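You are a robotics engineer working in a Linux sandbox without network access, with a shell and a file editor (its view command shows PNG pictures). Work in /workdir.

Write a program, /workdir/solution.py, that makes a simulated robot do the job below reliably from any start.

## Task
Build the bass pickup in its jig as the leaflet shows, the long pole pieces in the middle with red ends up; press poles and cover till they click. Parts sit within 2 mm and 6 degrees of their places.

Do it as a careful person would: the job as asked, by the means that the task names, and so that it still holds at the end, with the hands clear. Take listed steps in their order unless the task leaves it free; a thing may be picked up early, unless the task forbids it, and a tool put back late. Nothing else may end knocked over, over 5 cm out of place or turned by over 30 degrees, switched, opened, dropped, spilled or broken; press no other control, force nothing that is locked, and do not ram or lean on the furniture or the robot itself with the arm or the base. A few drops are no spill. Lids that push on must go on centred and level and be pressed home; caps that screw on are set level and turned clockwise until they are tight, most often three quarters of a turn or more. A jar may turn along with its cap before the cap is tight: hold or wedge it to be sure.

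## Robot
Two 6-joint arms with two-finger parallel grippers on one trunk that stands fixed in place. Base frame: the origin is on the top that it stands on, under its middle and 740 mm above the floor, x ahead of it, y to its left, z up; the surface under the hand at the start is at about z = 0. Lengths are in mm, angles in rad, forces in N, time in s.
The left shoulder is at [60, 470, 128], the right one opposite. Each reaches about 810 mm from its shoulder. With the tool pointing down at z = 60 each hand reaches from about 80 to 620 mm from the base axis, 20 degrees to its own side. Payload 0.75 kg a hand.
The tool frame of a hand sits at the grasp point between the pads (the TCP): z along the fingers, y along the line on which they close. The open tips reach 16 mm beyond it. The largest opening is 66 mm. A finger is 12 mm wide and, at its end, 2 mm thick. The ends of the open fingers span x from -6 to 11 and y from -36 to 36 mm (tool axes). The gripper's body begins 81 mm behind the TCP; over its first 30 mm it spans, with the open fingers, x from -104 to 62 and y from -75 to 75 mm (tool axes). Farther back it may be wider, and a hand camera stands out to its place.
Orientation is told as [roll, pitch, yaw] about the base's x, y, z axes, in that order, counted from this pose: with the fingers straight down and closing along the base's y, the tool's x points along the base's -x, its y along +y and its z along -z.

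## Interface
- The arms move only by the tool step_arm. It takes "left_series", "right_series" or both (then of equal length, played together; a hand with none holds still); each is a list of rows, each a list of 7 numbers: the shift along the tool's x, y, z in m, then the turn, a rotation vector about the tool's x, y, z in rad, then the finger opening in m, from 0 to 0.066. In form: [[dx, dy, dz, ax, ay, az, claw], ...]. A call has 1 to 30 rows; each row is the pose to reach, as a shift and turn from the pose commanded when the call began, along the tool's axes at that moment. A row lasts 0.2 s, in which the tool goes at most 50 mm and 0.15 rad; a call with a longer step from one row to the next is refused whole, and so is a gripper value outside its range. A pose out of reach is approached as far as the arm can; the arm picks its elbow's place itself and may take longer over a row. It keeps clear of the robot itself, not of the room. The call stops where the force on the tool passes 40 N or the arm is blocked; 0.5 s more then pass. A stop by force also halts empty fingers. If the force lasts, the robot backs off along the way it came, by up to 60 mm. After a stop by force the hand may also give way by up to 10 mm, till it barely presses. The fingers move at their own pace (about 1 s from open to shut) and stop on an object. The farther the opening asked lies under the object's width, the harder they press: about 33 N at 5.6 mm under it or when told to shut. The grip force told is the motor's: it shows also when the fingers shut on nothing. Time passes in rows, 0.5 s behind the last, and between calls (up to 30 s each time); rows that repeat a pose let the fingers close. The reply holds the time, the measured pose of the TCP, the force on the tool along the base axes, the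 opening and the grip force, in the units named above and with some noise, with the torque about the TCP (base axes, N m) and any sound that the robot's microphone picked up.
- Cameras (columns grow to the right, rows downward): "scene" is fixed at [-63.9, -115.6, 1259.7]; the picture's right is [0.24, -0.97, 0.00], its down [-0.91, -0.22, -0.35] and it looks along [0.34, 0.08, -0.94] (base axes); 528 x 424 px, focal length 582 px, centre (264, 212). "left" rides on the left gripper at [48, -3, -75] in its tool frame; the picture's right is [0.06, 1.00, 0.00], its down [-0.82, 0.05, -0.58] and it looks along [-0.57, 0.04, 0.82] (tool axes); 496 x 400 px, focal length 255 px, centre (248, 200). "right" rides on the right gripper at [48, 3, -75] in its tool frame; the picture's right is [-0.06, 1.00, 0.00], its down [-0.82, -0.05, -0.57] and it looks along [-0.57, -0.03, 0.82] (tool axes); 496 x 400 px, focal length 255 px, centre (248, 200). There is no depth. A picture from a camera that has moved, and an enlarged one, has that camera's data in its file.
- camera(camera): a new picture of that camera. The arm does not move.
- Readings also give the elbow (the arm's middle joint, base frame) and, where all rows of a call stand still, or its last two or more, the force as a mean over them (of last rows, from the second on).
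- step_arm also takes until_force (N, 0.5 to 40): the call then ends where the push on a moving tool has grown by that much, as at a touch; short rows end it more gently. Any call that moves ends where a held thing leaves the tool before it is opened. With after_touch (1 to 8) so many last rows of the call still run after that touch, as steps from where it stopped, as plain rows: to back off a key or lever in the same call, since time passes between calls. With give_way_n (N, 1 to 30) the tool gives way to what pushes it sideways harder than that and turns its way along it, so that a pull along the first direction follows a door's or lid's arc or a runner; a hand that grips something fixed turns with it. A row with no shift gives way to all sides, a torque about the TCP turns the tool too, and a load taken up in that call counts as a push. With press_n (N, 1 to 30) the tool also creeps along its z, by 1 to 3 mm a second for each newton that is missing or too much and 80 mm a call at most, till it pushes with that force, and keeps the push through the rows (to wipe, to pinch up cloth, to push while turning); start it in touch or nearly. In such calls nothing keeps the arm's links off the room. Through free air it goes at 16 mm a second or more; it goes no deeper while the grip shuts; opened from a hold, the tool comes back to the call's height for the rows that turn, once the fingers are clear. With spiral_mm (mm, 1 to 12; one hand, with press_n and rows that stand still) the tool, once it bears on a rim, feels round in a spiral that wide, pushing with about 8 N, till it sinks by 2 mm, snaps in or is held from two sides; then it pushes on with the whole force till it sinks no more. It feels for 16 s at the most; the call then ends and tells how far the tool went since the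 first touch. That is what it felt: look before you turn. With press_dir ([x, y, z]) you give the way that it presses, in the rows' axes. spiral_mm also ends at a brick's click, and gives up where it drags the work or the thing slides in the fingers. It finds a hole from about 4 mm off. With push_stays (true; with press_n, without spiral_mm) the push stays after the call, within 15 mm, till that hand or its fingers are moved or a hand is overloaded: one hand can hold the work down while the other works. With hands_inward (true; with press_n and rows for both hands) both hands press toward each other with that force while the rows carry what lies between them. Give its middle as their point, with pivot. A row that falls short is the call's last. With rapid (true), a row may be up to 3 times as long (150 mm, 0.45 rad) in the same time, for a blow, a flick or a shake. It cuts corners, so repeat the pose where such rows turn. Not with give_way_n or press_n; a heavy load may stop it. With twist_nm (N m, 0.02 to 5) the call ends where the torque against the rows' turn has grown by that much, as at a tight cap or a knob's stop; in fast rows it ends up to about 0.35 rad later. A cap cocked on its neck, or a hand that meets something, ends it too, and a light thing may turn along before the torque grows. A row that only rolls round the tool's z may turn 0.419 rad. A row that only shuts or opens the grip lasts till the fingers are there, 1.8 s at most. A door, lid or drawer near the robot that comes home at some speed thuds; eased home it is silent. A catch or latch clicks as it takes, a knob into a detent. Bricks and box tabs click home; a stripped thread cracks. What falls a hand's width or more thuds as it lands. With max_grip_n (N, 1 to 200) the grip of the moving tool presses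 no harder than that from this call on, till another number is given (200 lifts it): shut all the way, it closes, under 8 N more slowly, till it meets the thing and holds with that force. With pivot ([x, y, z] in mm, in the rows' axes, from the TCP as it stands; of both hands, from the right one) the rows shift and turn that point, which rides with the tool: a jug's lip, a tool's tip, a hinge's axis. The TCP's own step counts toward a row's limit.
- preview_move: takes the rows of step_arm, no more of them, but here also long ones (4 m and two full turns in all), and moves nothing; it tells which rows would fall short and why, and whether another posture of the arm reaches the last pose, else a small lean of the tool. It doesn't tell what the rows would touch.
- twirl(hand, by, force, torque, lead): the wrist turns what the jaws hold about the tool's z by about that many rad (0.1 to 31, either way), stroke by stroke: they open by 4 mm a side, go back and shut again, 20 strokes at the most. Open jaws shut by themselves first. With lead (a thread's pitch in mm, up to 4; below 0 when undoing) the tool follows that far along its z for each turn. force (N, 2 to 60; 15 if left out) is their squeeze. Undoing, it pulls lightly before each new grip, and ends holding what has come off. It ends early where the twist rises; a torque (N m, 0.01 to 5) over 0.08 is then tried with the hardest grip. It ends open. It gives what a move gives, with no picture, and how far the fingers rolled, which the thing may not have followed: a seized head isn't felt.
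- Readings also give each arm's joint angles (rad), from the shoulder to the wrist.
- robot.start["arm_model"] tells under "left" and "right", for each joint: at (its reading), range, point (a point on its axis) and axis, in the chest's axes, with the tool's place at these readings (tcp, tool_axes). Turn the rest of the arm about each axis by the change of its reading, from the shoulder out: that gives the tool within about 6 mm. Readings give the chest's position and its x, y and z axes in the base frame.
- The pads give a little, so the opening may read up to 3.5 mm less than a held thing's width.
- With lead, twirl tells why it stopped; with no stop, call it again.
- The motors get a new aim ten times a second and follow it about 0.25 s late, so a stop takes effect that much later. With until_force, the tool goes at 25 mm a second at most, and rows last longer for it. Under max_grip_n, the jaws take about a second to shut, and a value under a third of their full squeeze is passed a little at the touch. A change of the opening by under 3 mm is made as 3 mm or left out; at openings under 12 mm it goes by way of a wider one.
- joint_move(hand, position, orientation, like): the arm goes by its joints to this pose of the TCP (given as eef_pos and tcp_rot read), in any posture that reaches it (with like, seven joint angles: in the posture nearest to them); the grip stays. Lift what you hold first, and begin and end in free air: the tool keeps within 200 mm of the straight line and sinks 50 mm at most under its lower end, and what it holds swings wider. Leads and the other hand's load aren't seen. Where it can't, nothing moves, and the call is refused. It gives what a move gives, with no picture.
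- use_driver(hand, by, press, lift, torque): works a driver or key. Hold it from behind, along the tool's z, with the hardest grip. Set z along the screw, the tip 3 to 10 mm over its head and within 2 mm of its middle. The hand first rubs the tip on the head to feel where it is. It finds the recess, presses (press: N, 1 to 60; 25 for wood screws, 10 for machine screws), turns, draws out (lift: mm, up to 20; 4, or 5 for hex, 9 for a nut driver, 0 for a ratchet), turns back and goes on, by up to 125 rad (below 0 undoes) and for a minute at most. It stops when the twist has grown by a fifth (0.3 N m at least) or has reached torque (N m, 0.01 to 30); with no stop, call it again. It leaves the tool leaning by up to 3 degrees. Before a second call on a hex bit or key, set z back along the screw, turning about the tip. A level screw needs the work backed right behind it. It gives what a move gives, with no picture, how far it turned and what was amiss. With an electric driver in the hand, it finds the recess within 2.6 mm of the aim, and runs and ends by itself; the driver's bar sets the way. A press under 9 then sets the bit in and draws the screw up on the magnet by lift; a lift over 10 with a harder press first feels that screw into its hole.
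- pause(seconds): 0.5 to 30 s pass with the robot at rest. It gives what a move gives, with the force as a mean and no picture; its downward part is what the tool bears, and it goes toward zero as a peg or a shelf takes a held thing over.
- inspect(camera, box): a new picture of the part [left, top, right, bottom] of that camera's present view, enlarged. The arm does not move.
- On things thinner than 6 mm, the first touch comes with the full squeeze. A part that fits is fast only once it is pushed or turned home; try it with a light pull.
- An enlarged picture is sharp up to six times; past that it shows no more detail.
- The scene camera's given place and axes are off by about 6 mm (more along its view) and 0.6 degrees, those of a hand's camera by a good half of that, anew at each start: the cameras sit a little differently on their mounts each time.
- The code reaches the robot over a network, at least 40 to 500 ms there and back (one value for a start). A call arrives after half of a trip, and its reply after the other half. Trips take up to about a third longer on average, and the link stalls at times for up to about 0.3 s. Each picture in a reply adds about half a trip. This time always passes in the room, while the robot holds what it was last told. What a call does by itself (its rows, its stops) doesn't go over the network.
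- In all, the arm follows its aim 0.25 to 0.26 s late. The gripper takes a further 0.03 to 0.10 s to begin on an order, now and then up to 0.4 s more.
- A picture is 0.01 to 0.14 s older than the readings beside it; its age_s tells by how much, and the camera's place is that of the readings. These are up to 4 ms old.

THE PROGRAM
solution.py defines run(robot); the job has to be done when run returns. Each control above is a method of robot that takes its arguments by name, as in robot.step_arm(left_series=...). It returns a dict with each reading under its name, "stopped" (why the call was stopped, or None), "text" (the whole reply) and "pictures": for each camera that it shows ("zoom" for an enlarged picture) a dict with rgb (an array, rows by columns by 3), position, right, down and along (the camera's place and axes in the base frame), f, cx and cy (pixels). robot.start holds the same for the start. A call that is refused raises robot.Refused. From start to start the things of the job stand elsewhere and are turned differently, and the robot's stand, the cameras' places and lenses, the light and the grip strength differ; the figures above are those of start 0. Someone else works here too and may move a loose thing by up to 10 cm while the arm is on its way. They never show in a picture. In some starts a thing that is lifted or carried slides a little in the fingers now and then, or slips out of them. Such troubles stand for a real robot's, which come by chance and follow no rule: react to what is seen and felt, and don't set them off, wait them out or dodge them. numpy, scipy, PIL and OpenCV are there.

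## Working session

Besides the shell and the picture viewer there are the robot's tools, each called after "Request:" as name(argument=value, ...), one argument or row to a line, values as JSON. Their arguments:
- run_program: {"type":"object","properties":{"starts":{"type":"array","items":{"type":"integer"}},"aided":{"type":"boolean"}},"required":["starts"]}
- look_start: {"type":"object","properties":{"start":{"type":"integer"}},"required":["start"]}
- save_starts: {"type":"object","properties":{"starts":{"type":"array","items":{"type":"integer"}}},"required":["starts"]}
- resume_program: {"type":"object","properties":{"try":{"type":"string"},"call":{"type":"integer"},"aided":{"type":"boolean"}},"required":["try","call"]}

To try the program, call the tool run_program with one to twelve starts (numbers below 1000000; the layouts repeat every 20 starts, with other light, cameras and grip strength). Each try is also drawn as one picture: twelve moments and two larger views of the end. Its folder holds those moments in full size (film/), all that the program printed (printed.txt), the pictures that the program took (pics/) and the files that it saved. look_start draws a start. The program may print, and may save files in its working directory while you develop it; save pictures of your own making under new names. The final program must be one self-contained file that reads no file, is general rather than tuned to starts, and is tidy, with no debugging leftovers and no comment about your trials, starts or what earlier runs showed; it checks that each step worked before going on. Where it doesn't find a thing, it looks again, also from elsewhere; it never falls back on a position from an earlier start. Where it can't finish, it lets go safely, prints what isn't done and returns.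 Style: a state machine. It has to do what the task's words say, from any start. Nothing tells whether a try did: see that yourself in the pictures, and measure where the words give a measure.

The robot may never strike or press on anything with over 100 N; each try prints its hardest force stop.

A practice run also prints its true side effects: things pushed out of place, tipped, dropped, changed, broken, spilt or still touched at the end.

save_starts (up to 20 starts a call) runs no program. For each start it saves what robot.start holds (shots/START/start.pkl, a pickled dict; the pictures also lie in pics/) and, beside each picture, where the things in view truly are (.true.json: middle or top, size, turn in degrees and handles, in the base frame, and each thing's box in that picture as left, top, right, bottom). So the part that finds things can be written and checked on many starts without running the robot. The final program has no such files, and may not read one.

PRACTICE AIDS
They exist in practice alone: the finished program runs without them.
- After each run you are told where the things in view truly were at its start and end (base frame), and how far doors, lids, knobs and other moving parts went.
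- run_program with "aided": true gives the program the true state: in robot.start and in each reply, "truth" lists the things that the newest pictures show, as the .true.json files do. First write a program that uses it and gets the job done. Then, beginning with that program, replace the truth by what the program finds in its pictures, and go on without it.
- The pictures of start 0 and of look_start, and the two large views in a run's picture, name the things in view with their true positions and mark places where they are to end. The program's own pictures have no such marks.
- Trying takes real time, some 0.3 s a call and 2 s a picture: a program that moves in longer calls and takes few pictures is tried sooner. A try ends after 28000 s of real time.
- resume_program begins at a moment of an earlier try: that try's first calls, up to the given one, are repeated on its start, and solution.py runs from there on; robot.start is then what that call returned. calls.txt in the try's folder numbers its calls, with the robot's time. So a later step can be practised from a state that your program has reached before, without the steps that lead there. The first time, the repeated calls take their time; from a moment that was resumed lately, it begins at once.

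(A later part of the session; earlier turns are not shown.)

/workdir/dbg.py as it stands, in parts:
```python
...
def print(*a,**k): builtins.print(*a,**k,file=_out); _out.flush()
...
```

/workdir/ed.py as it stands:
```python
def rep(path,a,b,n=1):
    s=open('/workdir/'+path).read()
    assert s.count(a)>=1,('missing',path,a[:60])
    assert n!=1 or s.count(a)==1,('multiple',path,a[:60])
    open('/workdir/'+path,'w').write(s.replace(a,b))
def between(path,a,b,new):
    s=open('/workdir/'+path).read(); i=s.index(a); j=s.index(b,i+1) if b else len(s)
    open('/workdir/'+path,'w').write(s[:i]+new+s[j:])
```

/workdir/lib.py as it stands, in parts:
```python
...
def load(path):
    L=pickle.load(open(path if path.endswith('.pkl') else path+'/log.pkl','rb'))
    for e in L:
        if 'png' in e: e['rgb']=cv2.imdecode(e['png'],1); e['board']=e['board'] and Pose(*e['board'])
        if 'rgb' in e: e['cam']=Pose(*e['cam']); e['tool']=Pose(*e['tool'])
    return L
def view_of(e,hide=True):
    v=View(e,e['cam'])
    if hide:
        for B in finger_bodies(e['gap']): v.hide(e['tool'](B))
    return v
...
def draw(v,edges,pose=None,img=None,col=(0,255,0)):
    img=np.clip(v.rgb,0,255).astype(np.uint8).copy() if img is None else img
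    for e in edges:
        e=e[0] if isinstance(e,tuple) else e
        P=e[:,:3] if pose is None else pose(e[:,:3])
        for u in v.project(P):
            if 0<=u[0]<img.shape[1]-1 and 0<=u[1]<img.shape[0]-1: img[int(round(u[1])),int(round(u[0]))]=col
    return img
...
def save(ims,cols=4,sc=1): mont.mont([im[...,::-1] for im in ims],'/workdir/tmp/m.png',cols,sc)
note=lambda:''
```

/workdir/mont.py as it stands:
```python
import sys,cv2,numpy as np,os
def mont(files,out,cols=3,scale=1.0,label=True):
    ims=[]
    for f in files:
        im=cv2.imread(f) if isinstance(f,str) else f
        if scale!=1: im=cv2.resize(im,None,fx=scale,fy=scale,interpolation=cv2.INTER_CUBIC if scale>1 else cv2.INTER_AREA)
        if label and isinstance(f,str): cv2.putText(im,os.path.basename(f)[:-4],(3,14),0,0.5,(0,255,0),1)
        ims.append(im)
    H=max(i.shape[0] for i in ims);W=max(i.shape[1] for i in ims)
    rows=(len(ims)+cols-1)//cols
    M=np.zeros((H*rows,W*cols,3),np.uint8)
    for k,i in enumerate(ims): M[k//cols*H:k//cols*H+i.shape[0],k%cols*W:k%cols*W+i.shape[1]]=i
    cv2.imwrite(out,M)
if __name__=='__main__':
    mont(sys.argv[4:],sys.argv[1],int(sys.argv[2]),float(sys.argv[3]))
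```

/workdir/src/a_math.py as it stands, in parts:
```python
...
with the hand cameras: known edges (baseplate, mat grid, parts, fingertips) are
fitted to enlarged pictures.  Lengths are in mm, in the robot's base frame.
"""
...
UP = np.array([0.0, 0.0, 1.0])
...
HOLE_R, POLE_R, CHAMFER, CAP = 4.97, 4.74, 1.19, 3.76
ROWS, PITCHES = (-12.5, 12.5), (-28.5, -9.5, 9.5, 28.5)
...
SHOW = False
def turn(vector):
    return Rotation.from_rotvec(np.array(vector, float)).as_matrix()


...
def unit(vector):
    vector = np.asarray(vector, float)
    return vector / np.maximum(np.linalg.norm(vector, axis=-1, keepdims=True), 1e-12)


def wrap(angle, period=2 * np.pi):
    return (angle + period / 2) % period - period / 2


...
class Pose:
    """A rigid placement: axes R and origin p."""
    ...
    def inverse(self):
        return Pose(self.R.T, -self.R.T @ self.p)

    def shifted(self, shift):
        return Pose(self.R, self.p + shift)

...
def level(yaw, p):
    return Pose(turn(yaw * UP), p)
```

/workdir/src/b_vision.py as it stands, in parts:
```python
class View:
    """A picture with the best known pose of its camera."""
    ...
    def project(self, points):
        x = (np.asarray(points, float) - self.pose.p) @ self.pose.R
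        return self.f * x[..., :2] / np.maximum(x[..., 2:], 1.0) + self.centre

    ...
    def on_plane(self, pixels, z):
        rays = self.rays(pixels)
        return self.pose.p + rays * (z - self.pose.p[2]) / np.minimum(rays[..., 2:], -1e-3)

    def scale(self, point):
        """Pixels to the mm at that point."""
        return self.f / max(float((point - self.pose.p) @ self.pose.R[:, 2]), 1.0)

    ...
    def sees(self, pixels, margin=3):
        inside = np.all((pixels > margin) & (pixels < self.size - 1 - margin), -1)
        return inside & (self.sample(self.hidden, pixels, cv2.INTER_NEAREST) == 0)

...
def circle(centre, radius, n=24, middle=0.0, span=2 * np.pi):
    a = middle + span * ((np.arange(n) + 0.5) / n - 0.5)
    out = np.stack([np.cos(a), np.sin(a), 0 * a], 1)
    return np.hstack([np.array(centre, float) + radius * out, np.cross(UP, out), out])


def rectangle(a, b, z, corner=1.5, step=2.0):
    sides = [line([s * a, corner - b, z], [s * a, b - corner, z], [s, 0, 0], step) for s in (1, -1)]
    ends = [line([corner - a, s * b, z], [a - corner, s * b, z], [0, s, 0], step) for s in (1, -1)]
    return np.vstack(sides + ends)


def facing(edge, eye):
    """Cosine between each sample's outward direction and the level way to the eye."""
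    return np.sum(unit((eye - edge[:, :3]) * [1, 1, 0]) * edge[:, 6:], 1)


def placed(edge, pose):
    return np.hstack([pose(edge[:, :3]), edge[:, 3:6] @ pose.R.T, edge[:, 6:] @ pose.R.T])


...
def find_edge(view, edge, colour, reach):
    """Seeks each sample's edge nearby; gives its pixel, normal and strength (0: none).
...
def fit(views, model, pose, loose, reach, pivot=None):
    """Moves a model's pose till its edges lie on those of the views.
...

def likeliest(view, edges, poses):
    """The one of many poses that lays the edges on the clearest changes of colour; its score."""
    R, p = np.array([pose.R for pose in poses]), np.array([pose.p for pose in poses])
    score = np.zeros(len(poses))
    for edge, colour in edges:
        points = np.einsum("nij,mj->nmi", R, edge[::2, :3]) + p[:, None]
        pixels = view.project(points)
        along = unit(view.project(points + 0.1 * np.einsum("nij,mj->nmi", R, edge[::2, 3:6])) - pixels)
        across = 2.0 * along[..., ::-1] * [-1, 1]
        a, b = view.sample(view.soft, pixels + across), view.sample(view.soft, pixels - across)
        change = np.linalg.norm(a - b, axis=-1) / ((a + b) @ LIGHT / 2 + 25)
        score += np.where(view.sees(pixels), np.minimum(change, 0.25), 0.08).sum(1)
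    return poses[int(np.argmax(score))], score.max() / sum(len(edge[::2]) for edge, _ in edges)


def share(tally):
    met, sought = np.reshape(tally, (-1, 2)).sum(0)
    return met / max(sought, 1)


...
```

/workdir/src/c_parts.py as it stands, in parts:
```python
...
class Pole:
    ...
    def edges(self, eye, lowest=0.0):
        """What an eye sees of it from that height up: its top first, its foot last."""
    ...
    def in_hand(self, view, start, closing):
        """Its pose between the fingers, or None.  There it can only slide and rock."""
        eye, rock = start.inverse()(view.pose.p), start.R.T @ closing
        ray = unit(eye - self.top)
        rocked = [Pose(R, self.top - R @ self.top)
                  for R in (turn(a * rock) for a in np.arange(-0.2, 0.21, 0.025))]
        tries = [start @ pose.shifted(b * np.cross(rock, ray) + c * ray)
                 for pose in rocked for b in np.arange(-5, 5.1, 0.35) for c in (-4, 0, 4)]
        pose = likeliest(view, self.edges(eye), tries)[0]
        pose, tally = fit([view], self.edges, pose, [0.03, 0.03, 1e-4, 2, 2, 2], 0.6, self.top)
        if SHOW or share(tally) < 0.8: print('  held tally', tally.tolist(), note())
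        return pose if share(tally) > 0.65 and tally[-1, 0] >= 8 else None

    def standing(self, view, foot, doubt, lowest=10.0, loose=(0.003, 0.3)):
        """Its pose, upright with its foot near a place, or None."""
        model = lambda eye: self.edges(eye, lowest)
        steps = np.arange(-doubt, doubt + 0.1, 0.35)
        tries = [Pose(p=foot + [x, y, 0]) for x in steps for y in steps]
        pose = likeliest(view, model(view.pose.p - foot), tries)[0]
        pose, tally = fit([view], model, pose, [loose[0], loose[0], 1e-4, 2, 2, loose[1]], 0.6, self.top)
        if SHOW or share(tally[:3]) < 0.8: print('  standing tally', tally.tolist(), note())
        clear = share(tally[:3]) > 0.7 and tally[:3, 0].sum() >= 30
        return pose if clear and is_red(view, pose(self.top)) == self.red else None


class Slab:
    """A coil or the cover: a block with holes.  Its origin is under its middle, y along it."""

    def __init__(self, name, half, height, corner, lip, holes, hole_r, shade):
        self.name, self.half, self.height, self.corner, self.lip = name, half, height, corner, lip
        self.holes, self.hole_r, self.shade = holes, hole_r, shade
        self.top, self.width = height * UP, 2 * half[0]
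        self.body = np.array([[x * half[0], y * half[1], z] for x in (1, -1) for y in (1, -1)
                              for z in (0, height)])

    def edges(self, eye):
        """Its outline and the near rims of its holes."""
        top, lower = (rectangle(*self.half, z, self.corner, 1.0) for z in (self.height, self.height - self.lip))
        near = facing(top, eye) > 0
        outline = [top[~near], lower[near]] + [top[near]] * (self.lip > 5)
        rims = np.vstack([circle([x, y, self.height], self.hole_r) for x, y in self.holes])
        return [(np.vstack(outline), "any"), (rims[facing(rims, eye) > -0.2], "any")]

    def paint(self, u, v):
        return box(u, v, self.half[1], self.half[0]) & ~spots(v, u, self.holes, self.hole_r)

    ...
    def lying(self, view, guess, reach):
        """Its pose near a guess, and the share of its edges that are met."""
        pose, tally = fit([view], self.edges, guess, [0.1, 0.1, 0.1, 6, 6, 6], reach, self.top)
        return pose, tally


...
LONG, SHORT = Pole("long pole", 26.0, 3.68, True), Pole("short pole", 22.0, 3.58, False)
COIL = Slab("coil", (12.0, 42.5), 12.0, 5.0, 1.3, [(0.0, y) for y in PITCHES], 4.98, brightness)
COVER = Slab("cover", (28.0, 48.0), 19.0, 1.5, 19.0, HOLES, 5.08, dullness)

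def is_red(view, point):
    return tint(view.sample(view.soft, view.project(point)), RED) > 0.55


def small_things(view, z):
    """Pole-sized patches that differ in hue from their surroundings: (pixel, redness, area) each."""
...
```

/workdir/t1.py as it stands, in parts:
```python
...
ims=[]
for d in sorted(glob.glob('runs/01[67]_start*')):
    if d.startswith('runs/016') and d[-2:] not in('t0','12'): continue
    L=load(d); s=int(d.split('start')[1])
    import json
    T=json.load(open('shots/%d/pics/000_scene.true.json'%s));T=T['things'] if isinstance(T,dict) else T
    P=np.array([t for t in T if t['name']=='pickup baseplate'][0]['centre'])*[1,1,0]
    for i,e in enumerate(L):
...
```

```bash
cd /workdir; cat > t2.py <<'P'
from lib import *
import time,json
ims=[]; rng=np.random.default_rng(0)
for d in sorted(glob.glob('runs/01[67]_start*')):
    if d.startswith('runs/016') and d[-2:] not in('t0','12'): continue
    L=load(d); s=int(d.split('start')[1])
    T=json.load(open('shots/%d/pics/000_scene.true.json'%s));T=T['things'] if isinstance(T,dict) else T
    P=np.array([t for t in T if t['name']=='pickup baseplate'][0]['centre'])*[1,1,0]
    for i,e in enumerate(L):
        if e['tag'] not in('coil','cover'): continue
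        part=COIL if e['tag']=='coil' else COVER
        v=view_of(e); B=e['board']; t=e['truth']
        c=np.array(t['centre'])-P
        if not v.sees(v.project(B(c))): continue
        top=v.on_plane(v.project(B(c+part.top/2)),part.height+12)+[*rng.normal(0,1.2,2),0]
        g=level(B.yaw+np.radians(t['yaw']+90+rng.uniform(-3,3)),top-part.top)
        pose,tally=part.lying(v,g,4)
        pose,tally=part.lying(v,pose,2.5)
        print(s,i,part.name,B.inverse()(pose(part.top/2))-c,'yaw %.1f tilt %.1f/%d'%(np.degrees(wrap(pose.yaw-B.yaw-np.radians(t['yaw']+90),np.pi)),np.degrees(pose.tilt),t['tilt']),tally.tolist(),'%.2f'%share(tally))
        ims.append(draw(v,part.edges(pose.inverse()(v.pose.p)),pose))
save(ims[::2][:16],4,0.8)
P
python3 t2.py
```

```text
0 22 coil [-0.07  0.03  0.69] yaw 0.3 tilt 0.8/0 [[145, 145], [47, 47]] 1.00
0 23 coil [-0.69  0.5   1.65] yaw 0.5 tilt 1.5/0 [[178, 178], [52, 52]] 1.00
0 25 coil [ 0.78 -0.97 -0.67] yaw 0.8 tilt 1.6/0 [[178, 178], [44, 53]] 0.96
0 26 coil [-0.61 -0.29  0.7 ] yaw 0.4 tilt 0.3/0 [[178, 178], [43, 53]] 0.96
0 28 cover [-0.25  0.63 -0.83] yaw -0.2 tilt 15.9/17 [[388, 438], [104, 104]] 0.91
0 30 coil [-0.8  -1.36  3.45] yaw 0.0 tilt 3.2/0 [[115, 115], [34, 36]] 0.99
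12 22 coil [-0.36  0.27  0.64] yaw 0.1 tilt 2.0/0 [[178, 178], [54, 54]] 1.00
12 23 coil [-0.35 -0.19 -0.03] yaw -0.0 tilt 2.8/0 [[177, 178], [54, 54]] 1.00
12 25 coil [ 1.03 -1.59 -1.03] yaw -0.3 tilt 0.7/0 [[163, 163], [54, 54]] 1.00
12 26 coil [ 1.89 -1.23 -2.02] yaw -0.7 tilt 0.9/0 [[178, 178], [53, 53]] 1.00
12 28 cover [-0.35  0.39  0.16] yaw -0.2 tilt 12.8/13 [[374, 385], [104, 104]] 0.98
10 20 coil [-0.15 -0.17 -0.42] yaw -0.3 tilt 3.2/0 [[178, 178], [53, 53]] 1.00
10 21 coil [ 1.84  6.46 -7.77] yaw 0.3 tilt 1.1/0 [[157, 157], [51, 55]] 0.98
10 23 coil [ 4.89 -3.46 -5.63] yaw -0.4 tilt 1.2/0 [[161, 166], [53, 53]] 0.98
10 24 coil [ 0.04  0.28 -0.82] yaw -0.3 tilt 1.3/0 [[168, 178], [54, 54]] 0.96
10 26 cover [0.01 0.3  0.39] yaw -0.0 tilt 0.6/0 [[279, 280], [90, 90]] 1.00
14 18 coil [ 0.51  1.44 -2.99] yaw -0.2 tilt 0.4/0 [[159, 159], [54, 54]] 1.00
14 19 coil [-0.32 -0.15 -0.11] yaw -0.0 tilt 1.0/0 [[178, 178], [54, 54]] 1.00
14 21 coil [ 0.07 -0.4  -1.27] yaw -0.4 tilt 0.6/0 [[178, 178], [53, 53]] 1.00
14 22 coil [-0.28 -0.02 -0.19] yaw -0.1 tilt 1.8/0 [[177, 178], [52, 52]] 1.00
14 24 cover [ 0.15 -0.17 -1.  ] yaw 0.1 tilt 0.4/0 [[345, 345], [104, 104]] 1.00
14 26 cover [-0.15 -0.57 -2.77] yaw 0.3 tilt 2.3/0 [[265, 321], [96, 96]] 0.87
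17 18 coil [ 0.9   0.24 -2.98] yaw 0.4 tilt 2.6/0 [[178, 178], [52, 52]] 1.00
17 19 coil [-0.28  0.35  0.71] yaw 0.5 tilt 3.1/0 [[171, 178], [52, 52]] 0.97
17 21 coil [-0.43  0.27  0.63] yaw -0.3 tilt 0.6/0 [[129, 178], [54, 54]] 0.79
17 22 coil [ 0.94 -1.42 -0.25] yaw 0.8 tilt 2.6/0 [[129, 129], [21, 40]] 0.89
17 24 cover [-0.07 -0.12  0.21] yaw -0.4 tilt 13.6/14 [[436, 438], [106, 106]] 1.00
18 18 coil [-0.17  0.13 -0.02] yaw -0.4 tilt 1.1/0 [[178, 178], [53, 53]] 1.00
18 19 coil [-0.27  0.02 -1.08] yaw 0.2 tilt 3.6/0 [[178, 178], [52, 52]] 1.00
18 21 coil [-0.23  0.18 -0.52] yaw -0.6 tilt 2.9/0 [[178, 178], [54, 54]] 1.00
18 22 coil [-0.59  1.49  1.83] yaw -0.1 tilt 2.9/0 [[82, 93], [21, 27]] 0.86
18 24 cover [-0.51  2.91 17.37] yaw 2.0 tilt 17.2/13 [[148, 263], [11, 77]] 0.47
18 26 coil [-3.64  0.47 10.39] yaw -0.4 tilt 4.6/0 [[169, 178], [33, 52]] 0.88
18 27 cover [ 0.01  0.16 -0.13] yaw -0.3 tilt 13.0/13 [[412, 437], [104, 105]] 0.95
2 18 coil [-0.19  0.13  0.09] yaw -0.1 tilt 3.0/0 [[178, 178], [52, 52]] 1.00
2 19 coil [0.07 0.55 0.32] yaw -0.0 tilt 3.2/0 [[178, 178], [53, 53]] 1.00
2 22 coil [-0.49  0.47  0.85] yaw 0.4 tilt 3.5/0 [[178, 178], [51, 54]] 0.99
2 24 cover [ 0.11 -0.01 -0.4 ] yaw -0.1 tilt 0.7/0 [[291, 292], [99, 99]] 1.00
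2 26 coil [-0.23  0.05 -0.31] yaw 0.3 tilt 3.2/0 [[178, 178], [54, 54]] 1.00
5 18 coil [ 0.84  1.34 -2.55] yaw -0.2 tilt 1.2/0 [[178, 178], [53, 53]] 1.00
5 19 coil [ 1.07 -0.86 -2.96] yaw -0.5 tilt 1.8/0 [[178, 178], [53, 53]] 1.00
5 21 coil [ 5.66 -1.1  -4.79] yaw 0.8 tilt 1.3/0 [[164, 178], [52, 52]] 0.94
5 22 coil [-0.21  0.44  0.45] yaw 0.0 tilt 0.1/0 [[169, 178], [56, 56]] 0.96
5 24 cover [-0.35 -0.23  0.96] yaw 0.5 tilt 10.0/11 [[433, 438], [103, 103]] 0.99
```

View /workdir/tmp/m.png

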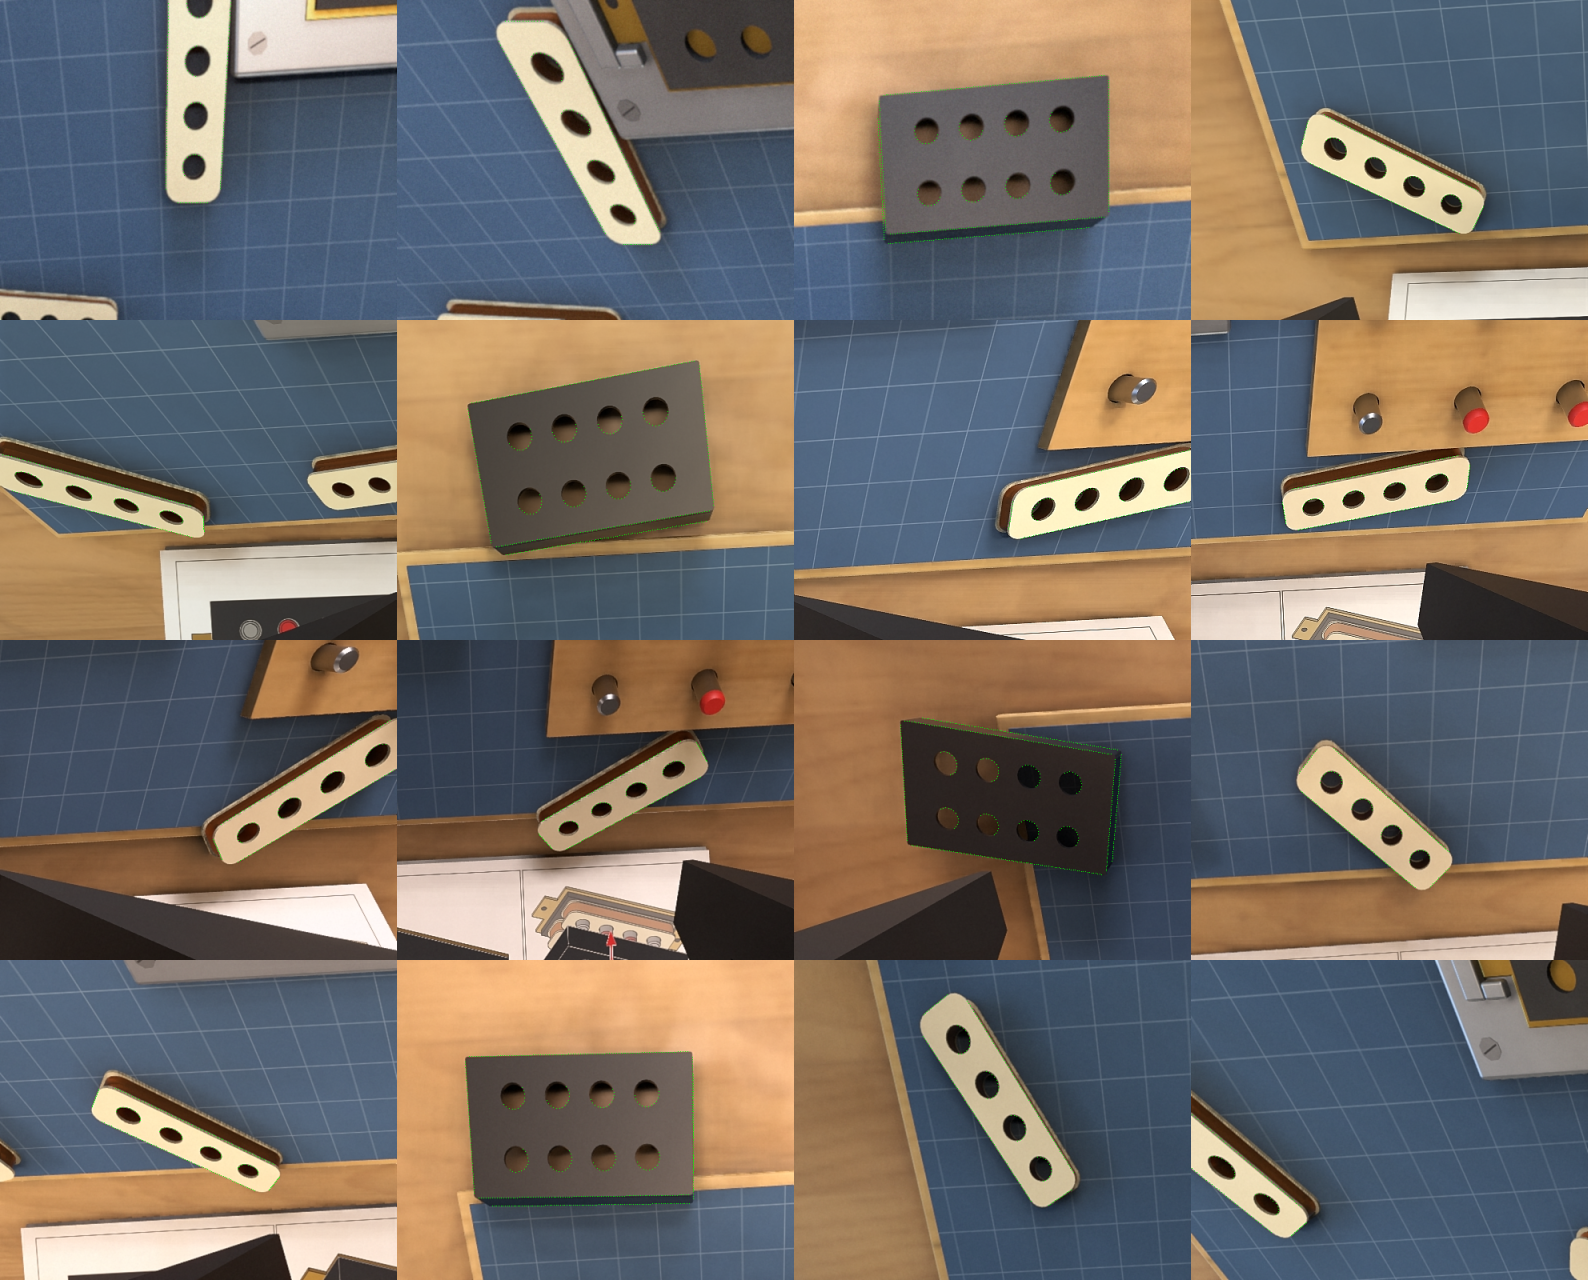

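```bash
cd /workdir; cat > t3.py <<'P'
from lib import *
import time,json
rng=np.random.default_rng(0); rows={'coil':[], 'cover':[]}
for d in sorted(glob.glob('runs/01[67]_start*')):
    if d.startswith('runs/016') and d[-2:] not in('t0','12'): continue
    L=load(d); s=int(d.split('start')[1])
    T=json.load(open('shots/%d/pics/000_scene.true.json'%s));T=T['things'] if isinstance(T,dict) else T
    P=np.array([t for t in T if t['name']=='pickup baseplate'][0]['centre'])*[1,1,0]
    for i,e in enumerate(L):
        if e['tag'] not in('coil','cover'): continue
        part=COIL if e['tag']=='coil' else COVER
        v=view_of(e); B=e['board']; t=e['truth']
        c=np.array(t['centre'])-P
        if not v.sees(v.project(B(c))): continue
        top=v.on_plane(v.project(B(c+part.top/2)),c[2]+part.height/2)
        g=level(B.yaw+np.radians(t['yaw']+90),top-part.top)
        pose,tally=part.lying(v,g,4); pose,tally=part.lying(v,pose,2.5)
        if share(tally)<.95 or np.linalg.norm(B.inverse()(pose(part.top/2))-c)>1.5: continue
        if part is COIL: pose=level(pose.yaw,pose(part.top)-part.top); pose=fit([v],part.edges,pose,[1e-4,1e-4,.1,3,3,3],1,part.top)[0]
        eye=pose.inverse()(v.pose.p); slope=np.hypot(*eye[:2])/eye[2]
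        top=rectangle(*part.half,part.height,part.corner,1.0); rims=np.vstack([circle([x,y,part.height],part.hole_r) for x,y in part.holes])
        out=[]
        lat=eye[0]/eye[2]
        side=np.sign(eye[0])
        for E in (top[top[:,6]*side>.9],top[top[:,6]*side<-.9],top[top[:,7]*np.sign(eye[1])>.9],top[top[:,7]*np.sign(eye[1])<-.9],rims[facing(rims,eye)>.7],rims[facing(rims,eye)<-.7],rims[abs(facing(rims,eye))<.4]):
            Ep=placed(E,pose); f,a,st=find_edge(v,Ep,'any',5); px=v.project(Ep[:,:3]); sc=np.sum((v.project(Ep[:,:3]+Ep[:,6:])-px)*a,1)
            m=np.sum((f-px)*a,1)/sc; out.append(np.median(m[st>0]) if (st>0).any() else np.nan)
        print(s,i,part.name,'lat %.2f lon %.2f'%(abs(lat),abs(eye[1]/eye[2])),np.array(out))
print('near side, far side, near end, far end, near rim, far rim, side rim (outward mm from top edge)')
P
python3 t3.py
```

```text
0 22 coil lat 0.07 lon 0.03 [ 0.08  0.01   nan  0.01 -0.01 -0.02 -0.02]
0 25 coil lat 0.57 lon 0.51 [ 0.33 -0.04  0.57  0.09  0.06 -0.38 -0.05]
0 26 coil lat 0.93 lon 0.79 [ 1.24 -0.02  0.8   0.09 -0.26 -1.12 -0.46]
12 22 coil lat 0.41 lon 0.08 [ 0.34 -0.09  0.16  0.17  0.1  -0.15  0.02]
12 23 coil lat 0.33 lon 0.14 [ 0.23 -0.09  0.31  0.22  0.1  -0.08  0.06]
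12 28 cover lat 0.29 lon 0.04 [-0.04  0.    0.01  0.03  0.13  0.16  0.15]
10 20 coil lat 0.30 lon 0.12 [ 0.13 -0.09  0.13  0.29  0.12  0.03  0.12]
10 24 coil lat 0.79 lon 0.12 [ 0.76 -0.11  0.13  0.09 -0.01  0.05  0.06]
10 26 cover lat 0.04 lon 0.05 [-0.    0.02 -0.01  0.02  0.1   0.23  0.14]
14 19 coil lat 0.36 lon 0.08 [ 0.38 -0.05  0.08  0.09  0.   -0.24  0.02]
14 21 coil lat 0.81 lon 0.25 [ 1.02 -0.09  0.25  0.07 -0.16 -1.18 -0.04]
14 22 coil lat 0.33 lon 0.88 [ 0.35 -0.05  1.35  0.14 -0.09 -1.37 -0.03]
14 24 cover lat 0.21 lon 0.28 [-0.01  0.01 -0.01  0.02  0.06 -0.43  0.13]
17 19 coil lat 0.36 lon 0.19 [ 0.13 -0.07  0.62  0.21  0.09 -0.07  0.04]
17 24 cover lat 0.27 lon 0.16 [-0.03 -0.02  0.15  0.06  0.06  0.18  0.11]
18 18 coil lat 0.06 lon 0.30 [ 0.02 -0.02  0.21  0.11  0.06 -0.11 -0.  ]
18 19 coil lat 0.22 lon 0.19 [ 0.   -0.07  0.24  0.18  0.06 -0.01  0.05]
18 21 coil lat 0.59 lon 0.11 [ 0.32 -0.23  0.19  0.25  0.01 -0.25 -0.04]
18 27 cover lat 0.11 lon 0.43 [ 0.23  0.01  0.02 -0.01  0.05  0.21  0.08]
2 18 coil lat 0.33 lon 0.17 [ 0.1  -0.07  0.21  0.13  0.06 -0.03  0.05]
2 19 coil lat 0.47 lon 0.15 [ 0.11 -0.09  0.18  0.14  0.06 -0.17  0.01]
2 24 cover lat 0.08 lon 0.08 [ 0.    0.03 -0.02  0.    0.06  0.24  0.1 ]
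2 26 coil lat 0.29 lon 0.14 [ 0.16 -0.1   0.27  0.26  0.07 -0.13  0.04]
5 22 coil lat 0.82 lon 1.43 [ 1.1   0.    0.75  0.06 -0.09 -0.54 -0.21]
5 24 cover lat 0.16 lon 0.15 [ 0.01  0.02 -0.01  0.    0.04  0.17  0.12]
near side, far side, near end, far end, near rim, far rim, side rim (outward mm from top edge)
```

```bash
cd /workdir; python3 - <<'P'
from ed import *
rep('src/b_vision.py','''def likeliest(view, edges, poses):
    """The one of many poses that lays the edges on the clearest changes of colour; its score."""''','''def likeliest(view, edges, poses, width=2.0):
    """The one of many poses that lays the edges on the clearest changes of colour."""''')
rep('src/b_vision.py','across = 2.0 * along','across = width * along')
rep('src/b_vision.py',"    return poses[int(np.argmax(score))], score.max() / sum(len(edge[::2]) for edge, _ in edges)","    return poses[int(np.argmax(score))]")
rep('src/c_parts.py',"tries)[0]","tries)",0)
rep('src/c_parts.py','''        return pose if clear and is_red(view, pose(self.top)) == self.red else None
''','''        return pose if clear and is_red(view, pose(self.top)) == self.red else None

    def lying(self, view, middle, doubt):
        """Its pose, on its side with its middle near a place, or None.  x of the pose is up."""
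        def laid(along, toward, at):
            y = unit(np.cross(along, toward))
            return Pose(np.array([np.cross(y, along), y, along]).T, at - along * self.height / 2)

        eye, steps = view.pose.p - middle, np.arange(-doubt, doubt + 0.1, 1.0)
        poses = [laid(turn(yaw * UP)[:, 0], eye, middle) for yaw in np.radians(np.arange(0, 180, 6))]
        tries = [pose.shifted([x, y, 0]) for pose in poses for x in steps for y in steps]
        outline = self.edges(np.array([np.linalg.norm(eye), 0, self.height / 2]))
        rough = likeliest(view, outline[:1] + outline[3:], tries, 0.9 * view.scale(middle))
        for along in (rough.R[:, 2], -rough.R[:, 2]):
            pose = laid(along, eye, rough(self.top / 2))
            pose, tally = fit([view], self.edges, pose, [0.1, 0.04, 1e-4, 3, 2, 2], 1.2, self.top / 2)
            collar = pose(self.top + [POLE_R, 0, -2.4])
            if SHOW: print('  lying tally', tally.tolist(), note())
            clear = share(tally) > 0.7 and min(share(tally[k]) for k in (0, 3, 4)) > 0.4
            if clear and is_red(view, collar) == self.red and not is_red(view, pose([POLE_R, 0, 2.4])):
                return laid(pose.R[:, 2], UP, pose(self.top / 2))
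        return None
''')
rep('src/c_parts.py','''Slab("coil", (12.0, 42.5), 12.0, 5.0, 1.3, [(0.0, y) for y in PITCHES], 4.98''','''Slab("coil", (11.92, 42.6), 12.0, 5.0, 1.1, [(0.0, y) for y in PITCHES], 5.03''')
rep('src/c_parts.py','HOLES, 5.08','HOLES, 5.17')
P
cat > t4.py <<'P'
import lib
from lib import *
import time
lib.SHOW=True
L=load('runs/017_start17'); ims=[]
for i,e in enumerate(L):
    if e['tag']!='poles': continue
    v=view_of(e); B=e['board']
    if e['f']<300:
        img=e['rgb'].copy()
        for px,red,area in small_things(v,20): cv2.circle(img,tuple(int(x) for x in px),9,(255,0,255) if red>.8 else (0,255,0),1)
        ims.append(img)
    else:
        for part in (LONG,SHORT):
            t0=time.time(); p=part.lying(v,B([114,143,16.7]),7); print(time.time()-t0,p and (B.inverse()(p(part.top/2)),p.R[:,2]))
            if p: ims.append(draw(v,part.edges(p.inverse()(v.pose.p)),p))
save(ims,3,1)
# leaflet
S=pickle.load(open('shots/0/start.pkl','rb')); pic=S['pictures']['scene']; v=View(pic)
print(v.project(np.array([[540,-56,0],[675,-56,265],[733,-56,265]])))
P
python3 t4.py; python3 -c "
from PIL import Image
im=Image.open('/workdir/shots/0/pics/000_scene.png').crop((130,60,430,260)).resize((900,600)); im.save('/workdir/tmp/s.png')"
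```

```text
  lying tally [[17, 20], [0, 0], [0, 24], [44, 56], [24, 24]] 
  lying tally [[20, 20], [0, 0], [0, 24], [45, 56], [20, 24]] 
0.1371304988861084 None
  lying tally [[17, 20], [0, 0], [18, 24], [22, 44], [24, 24]] 
0.11368036270141602 (array([113.94, 145.38,  18.35]), array([ 0.32,  0.95, -0.05]))
[[299.42 162.66]
 [321.24  48.41]
 [326.94  25.71]]
```

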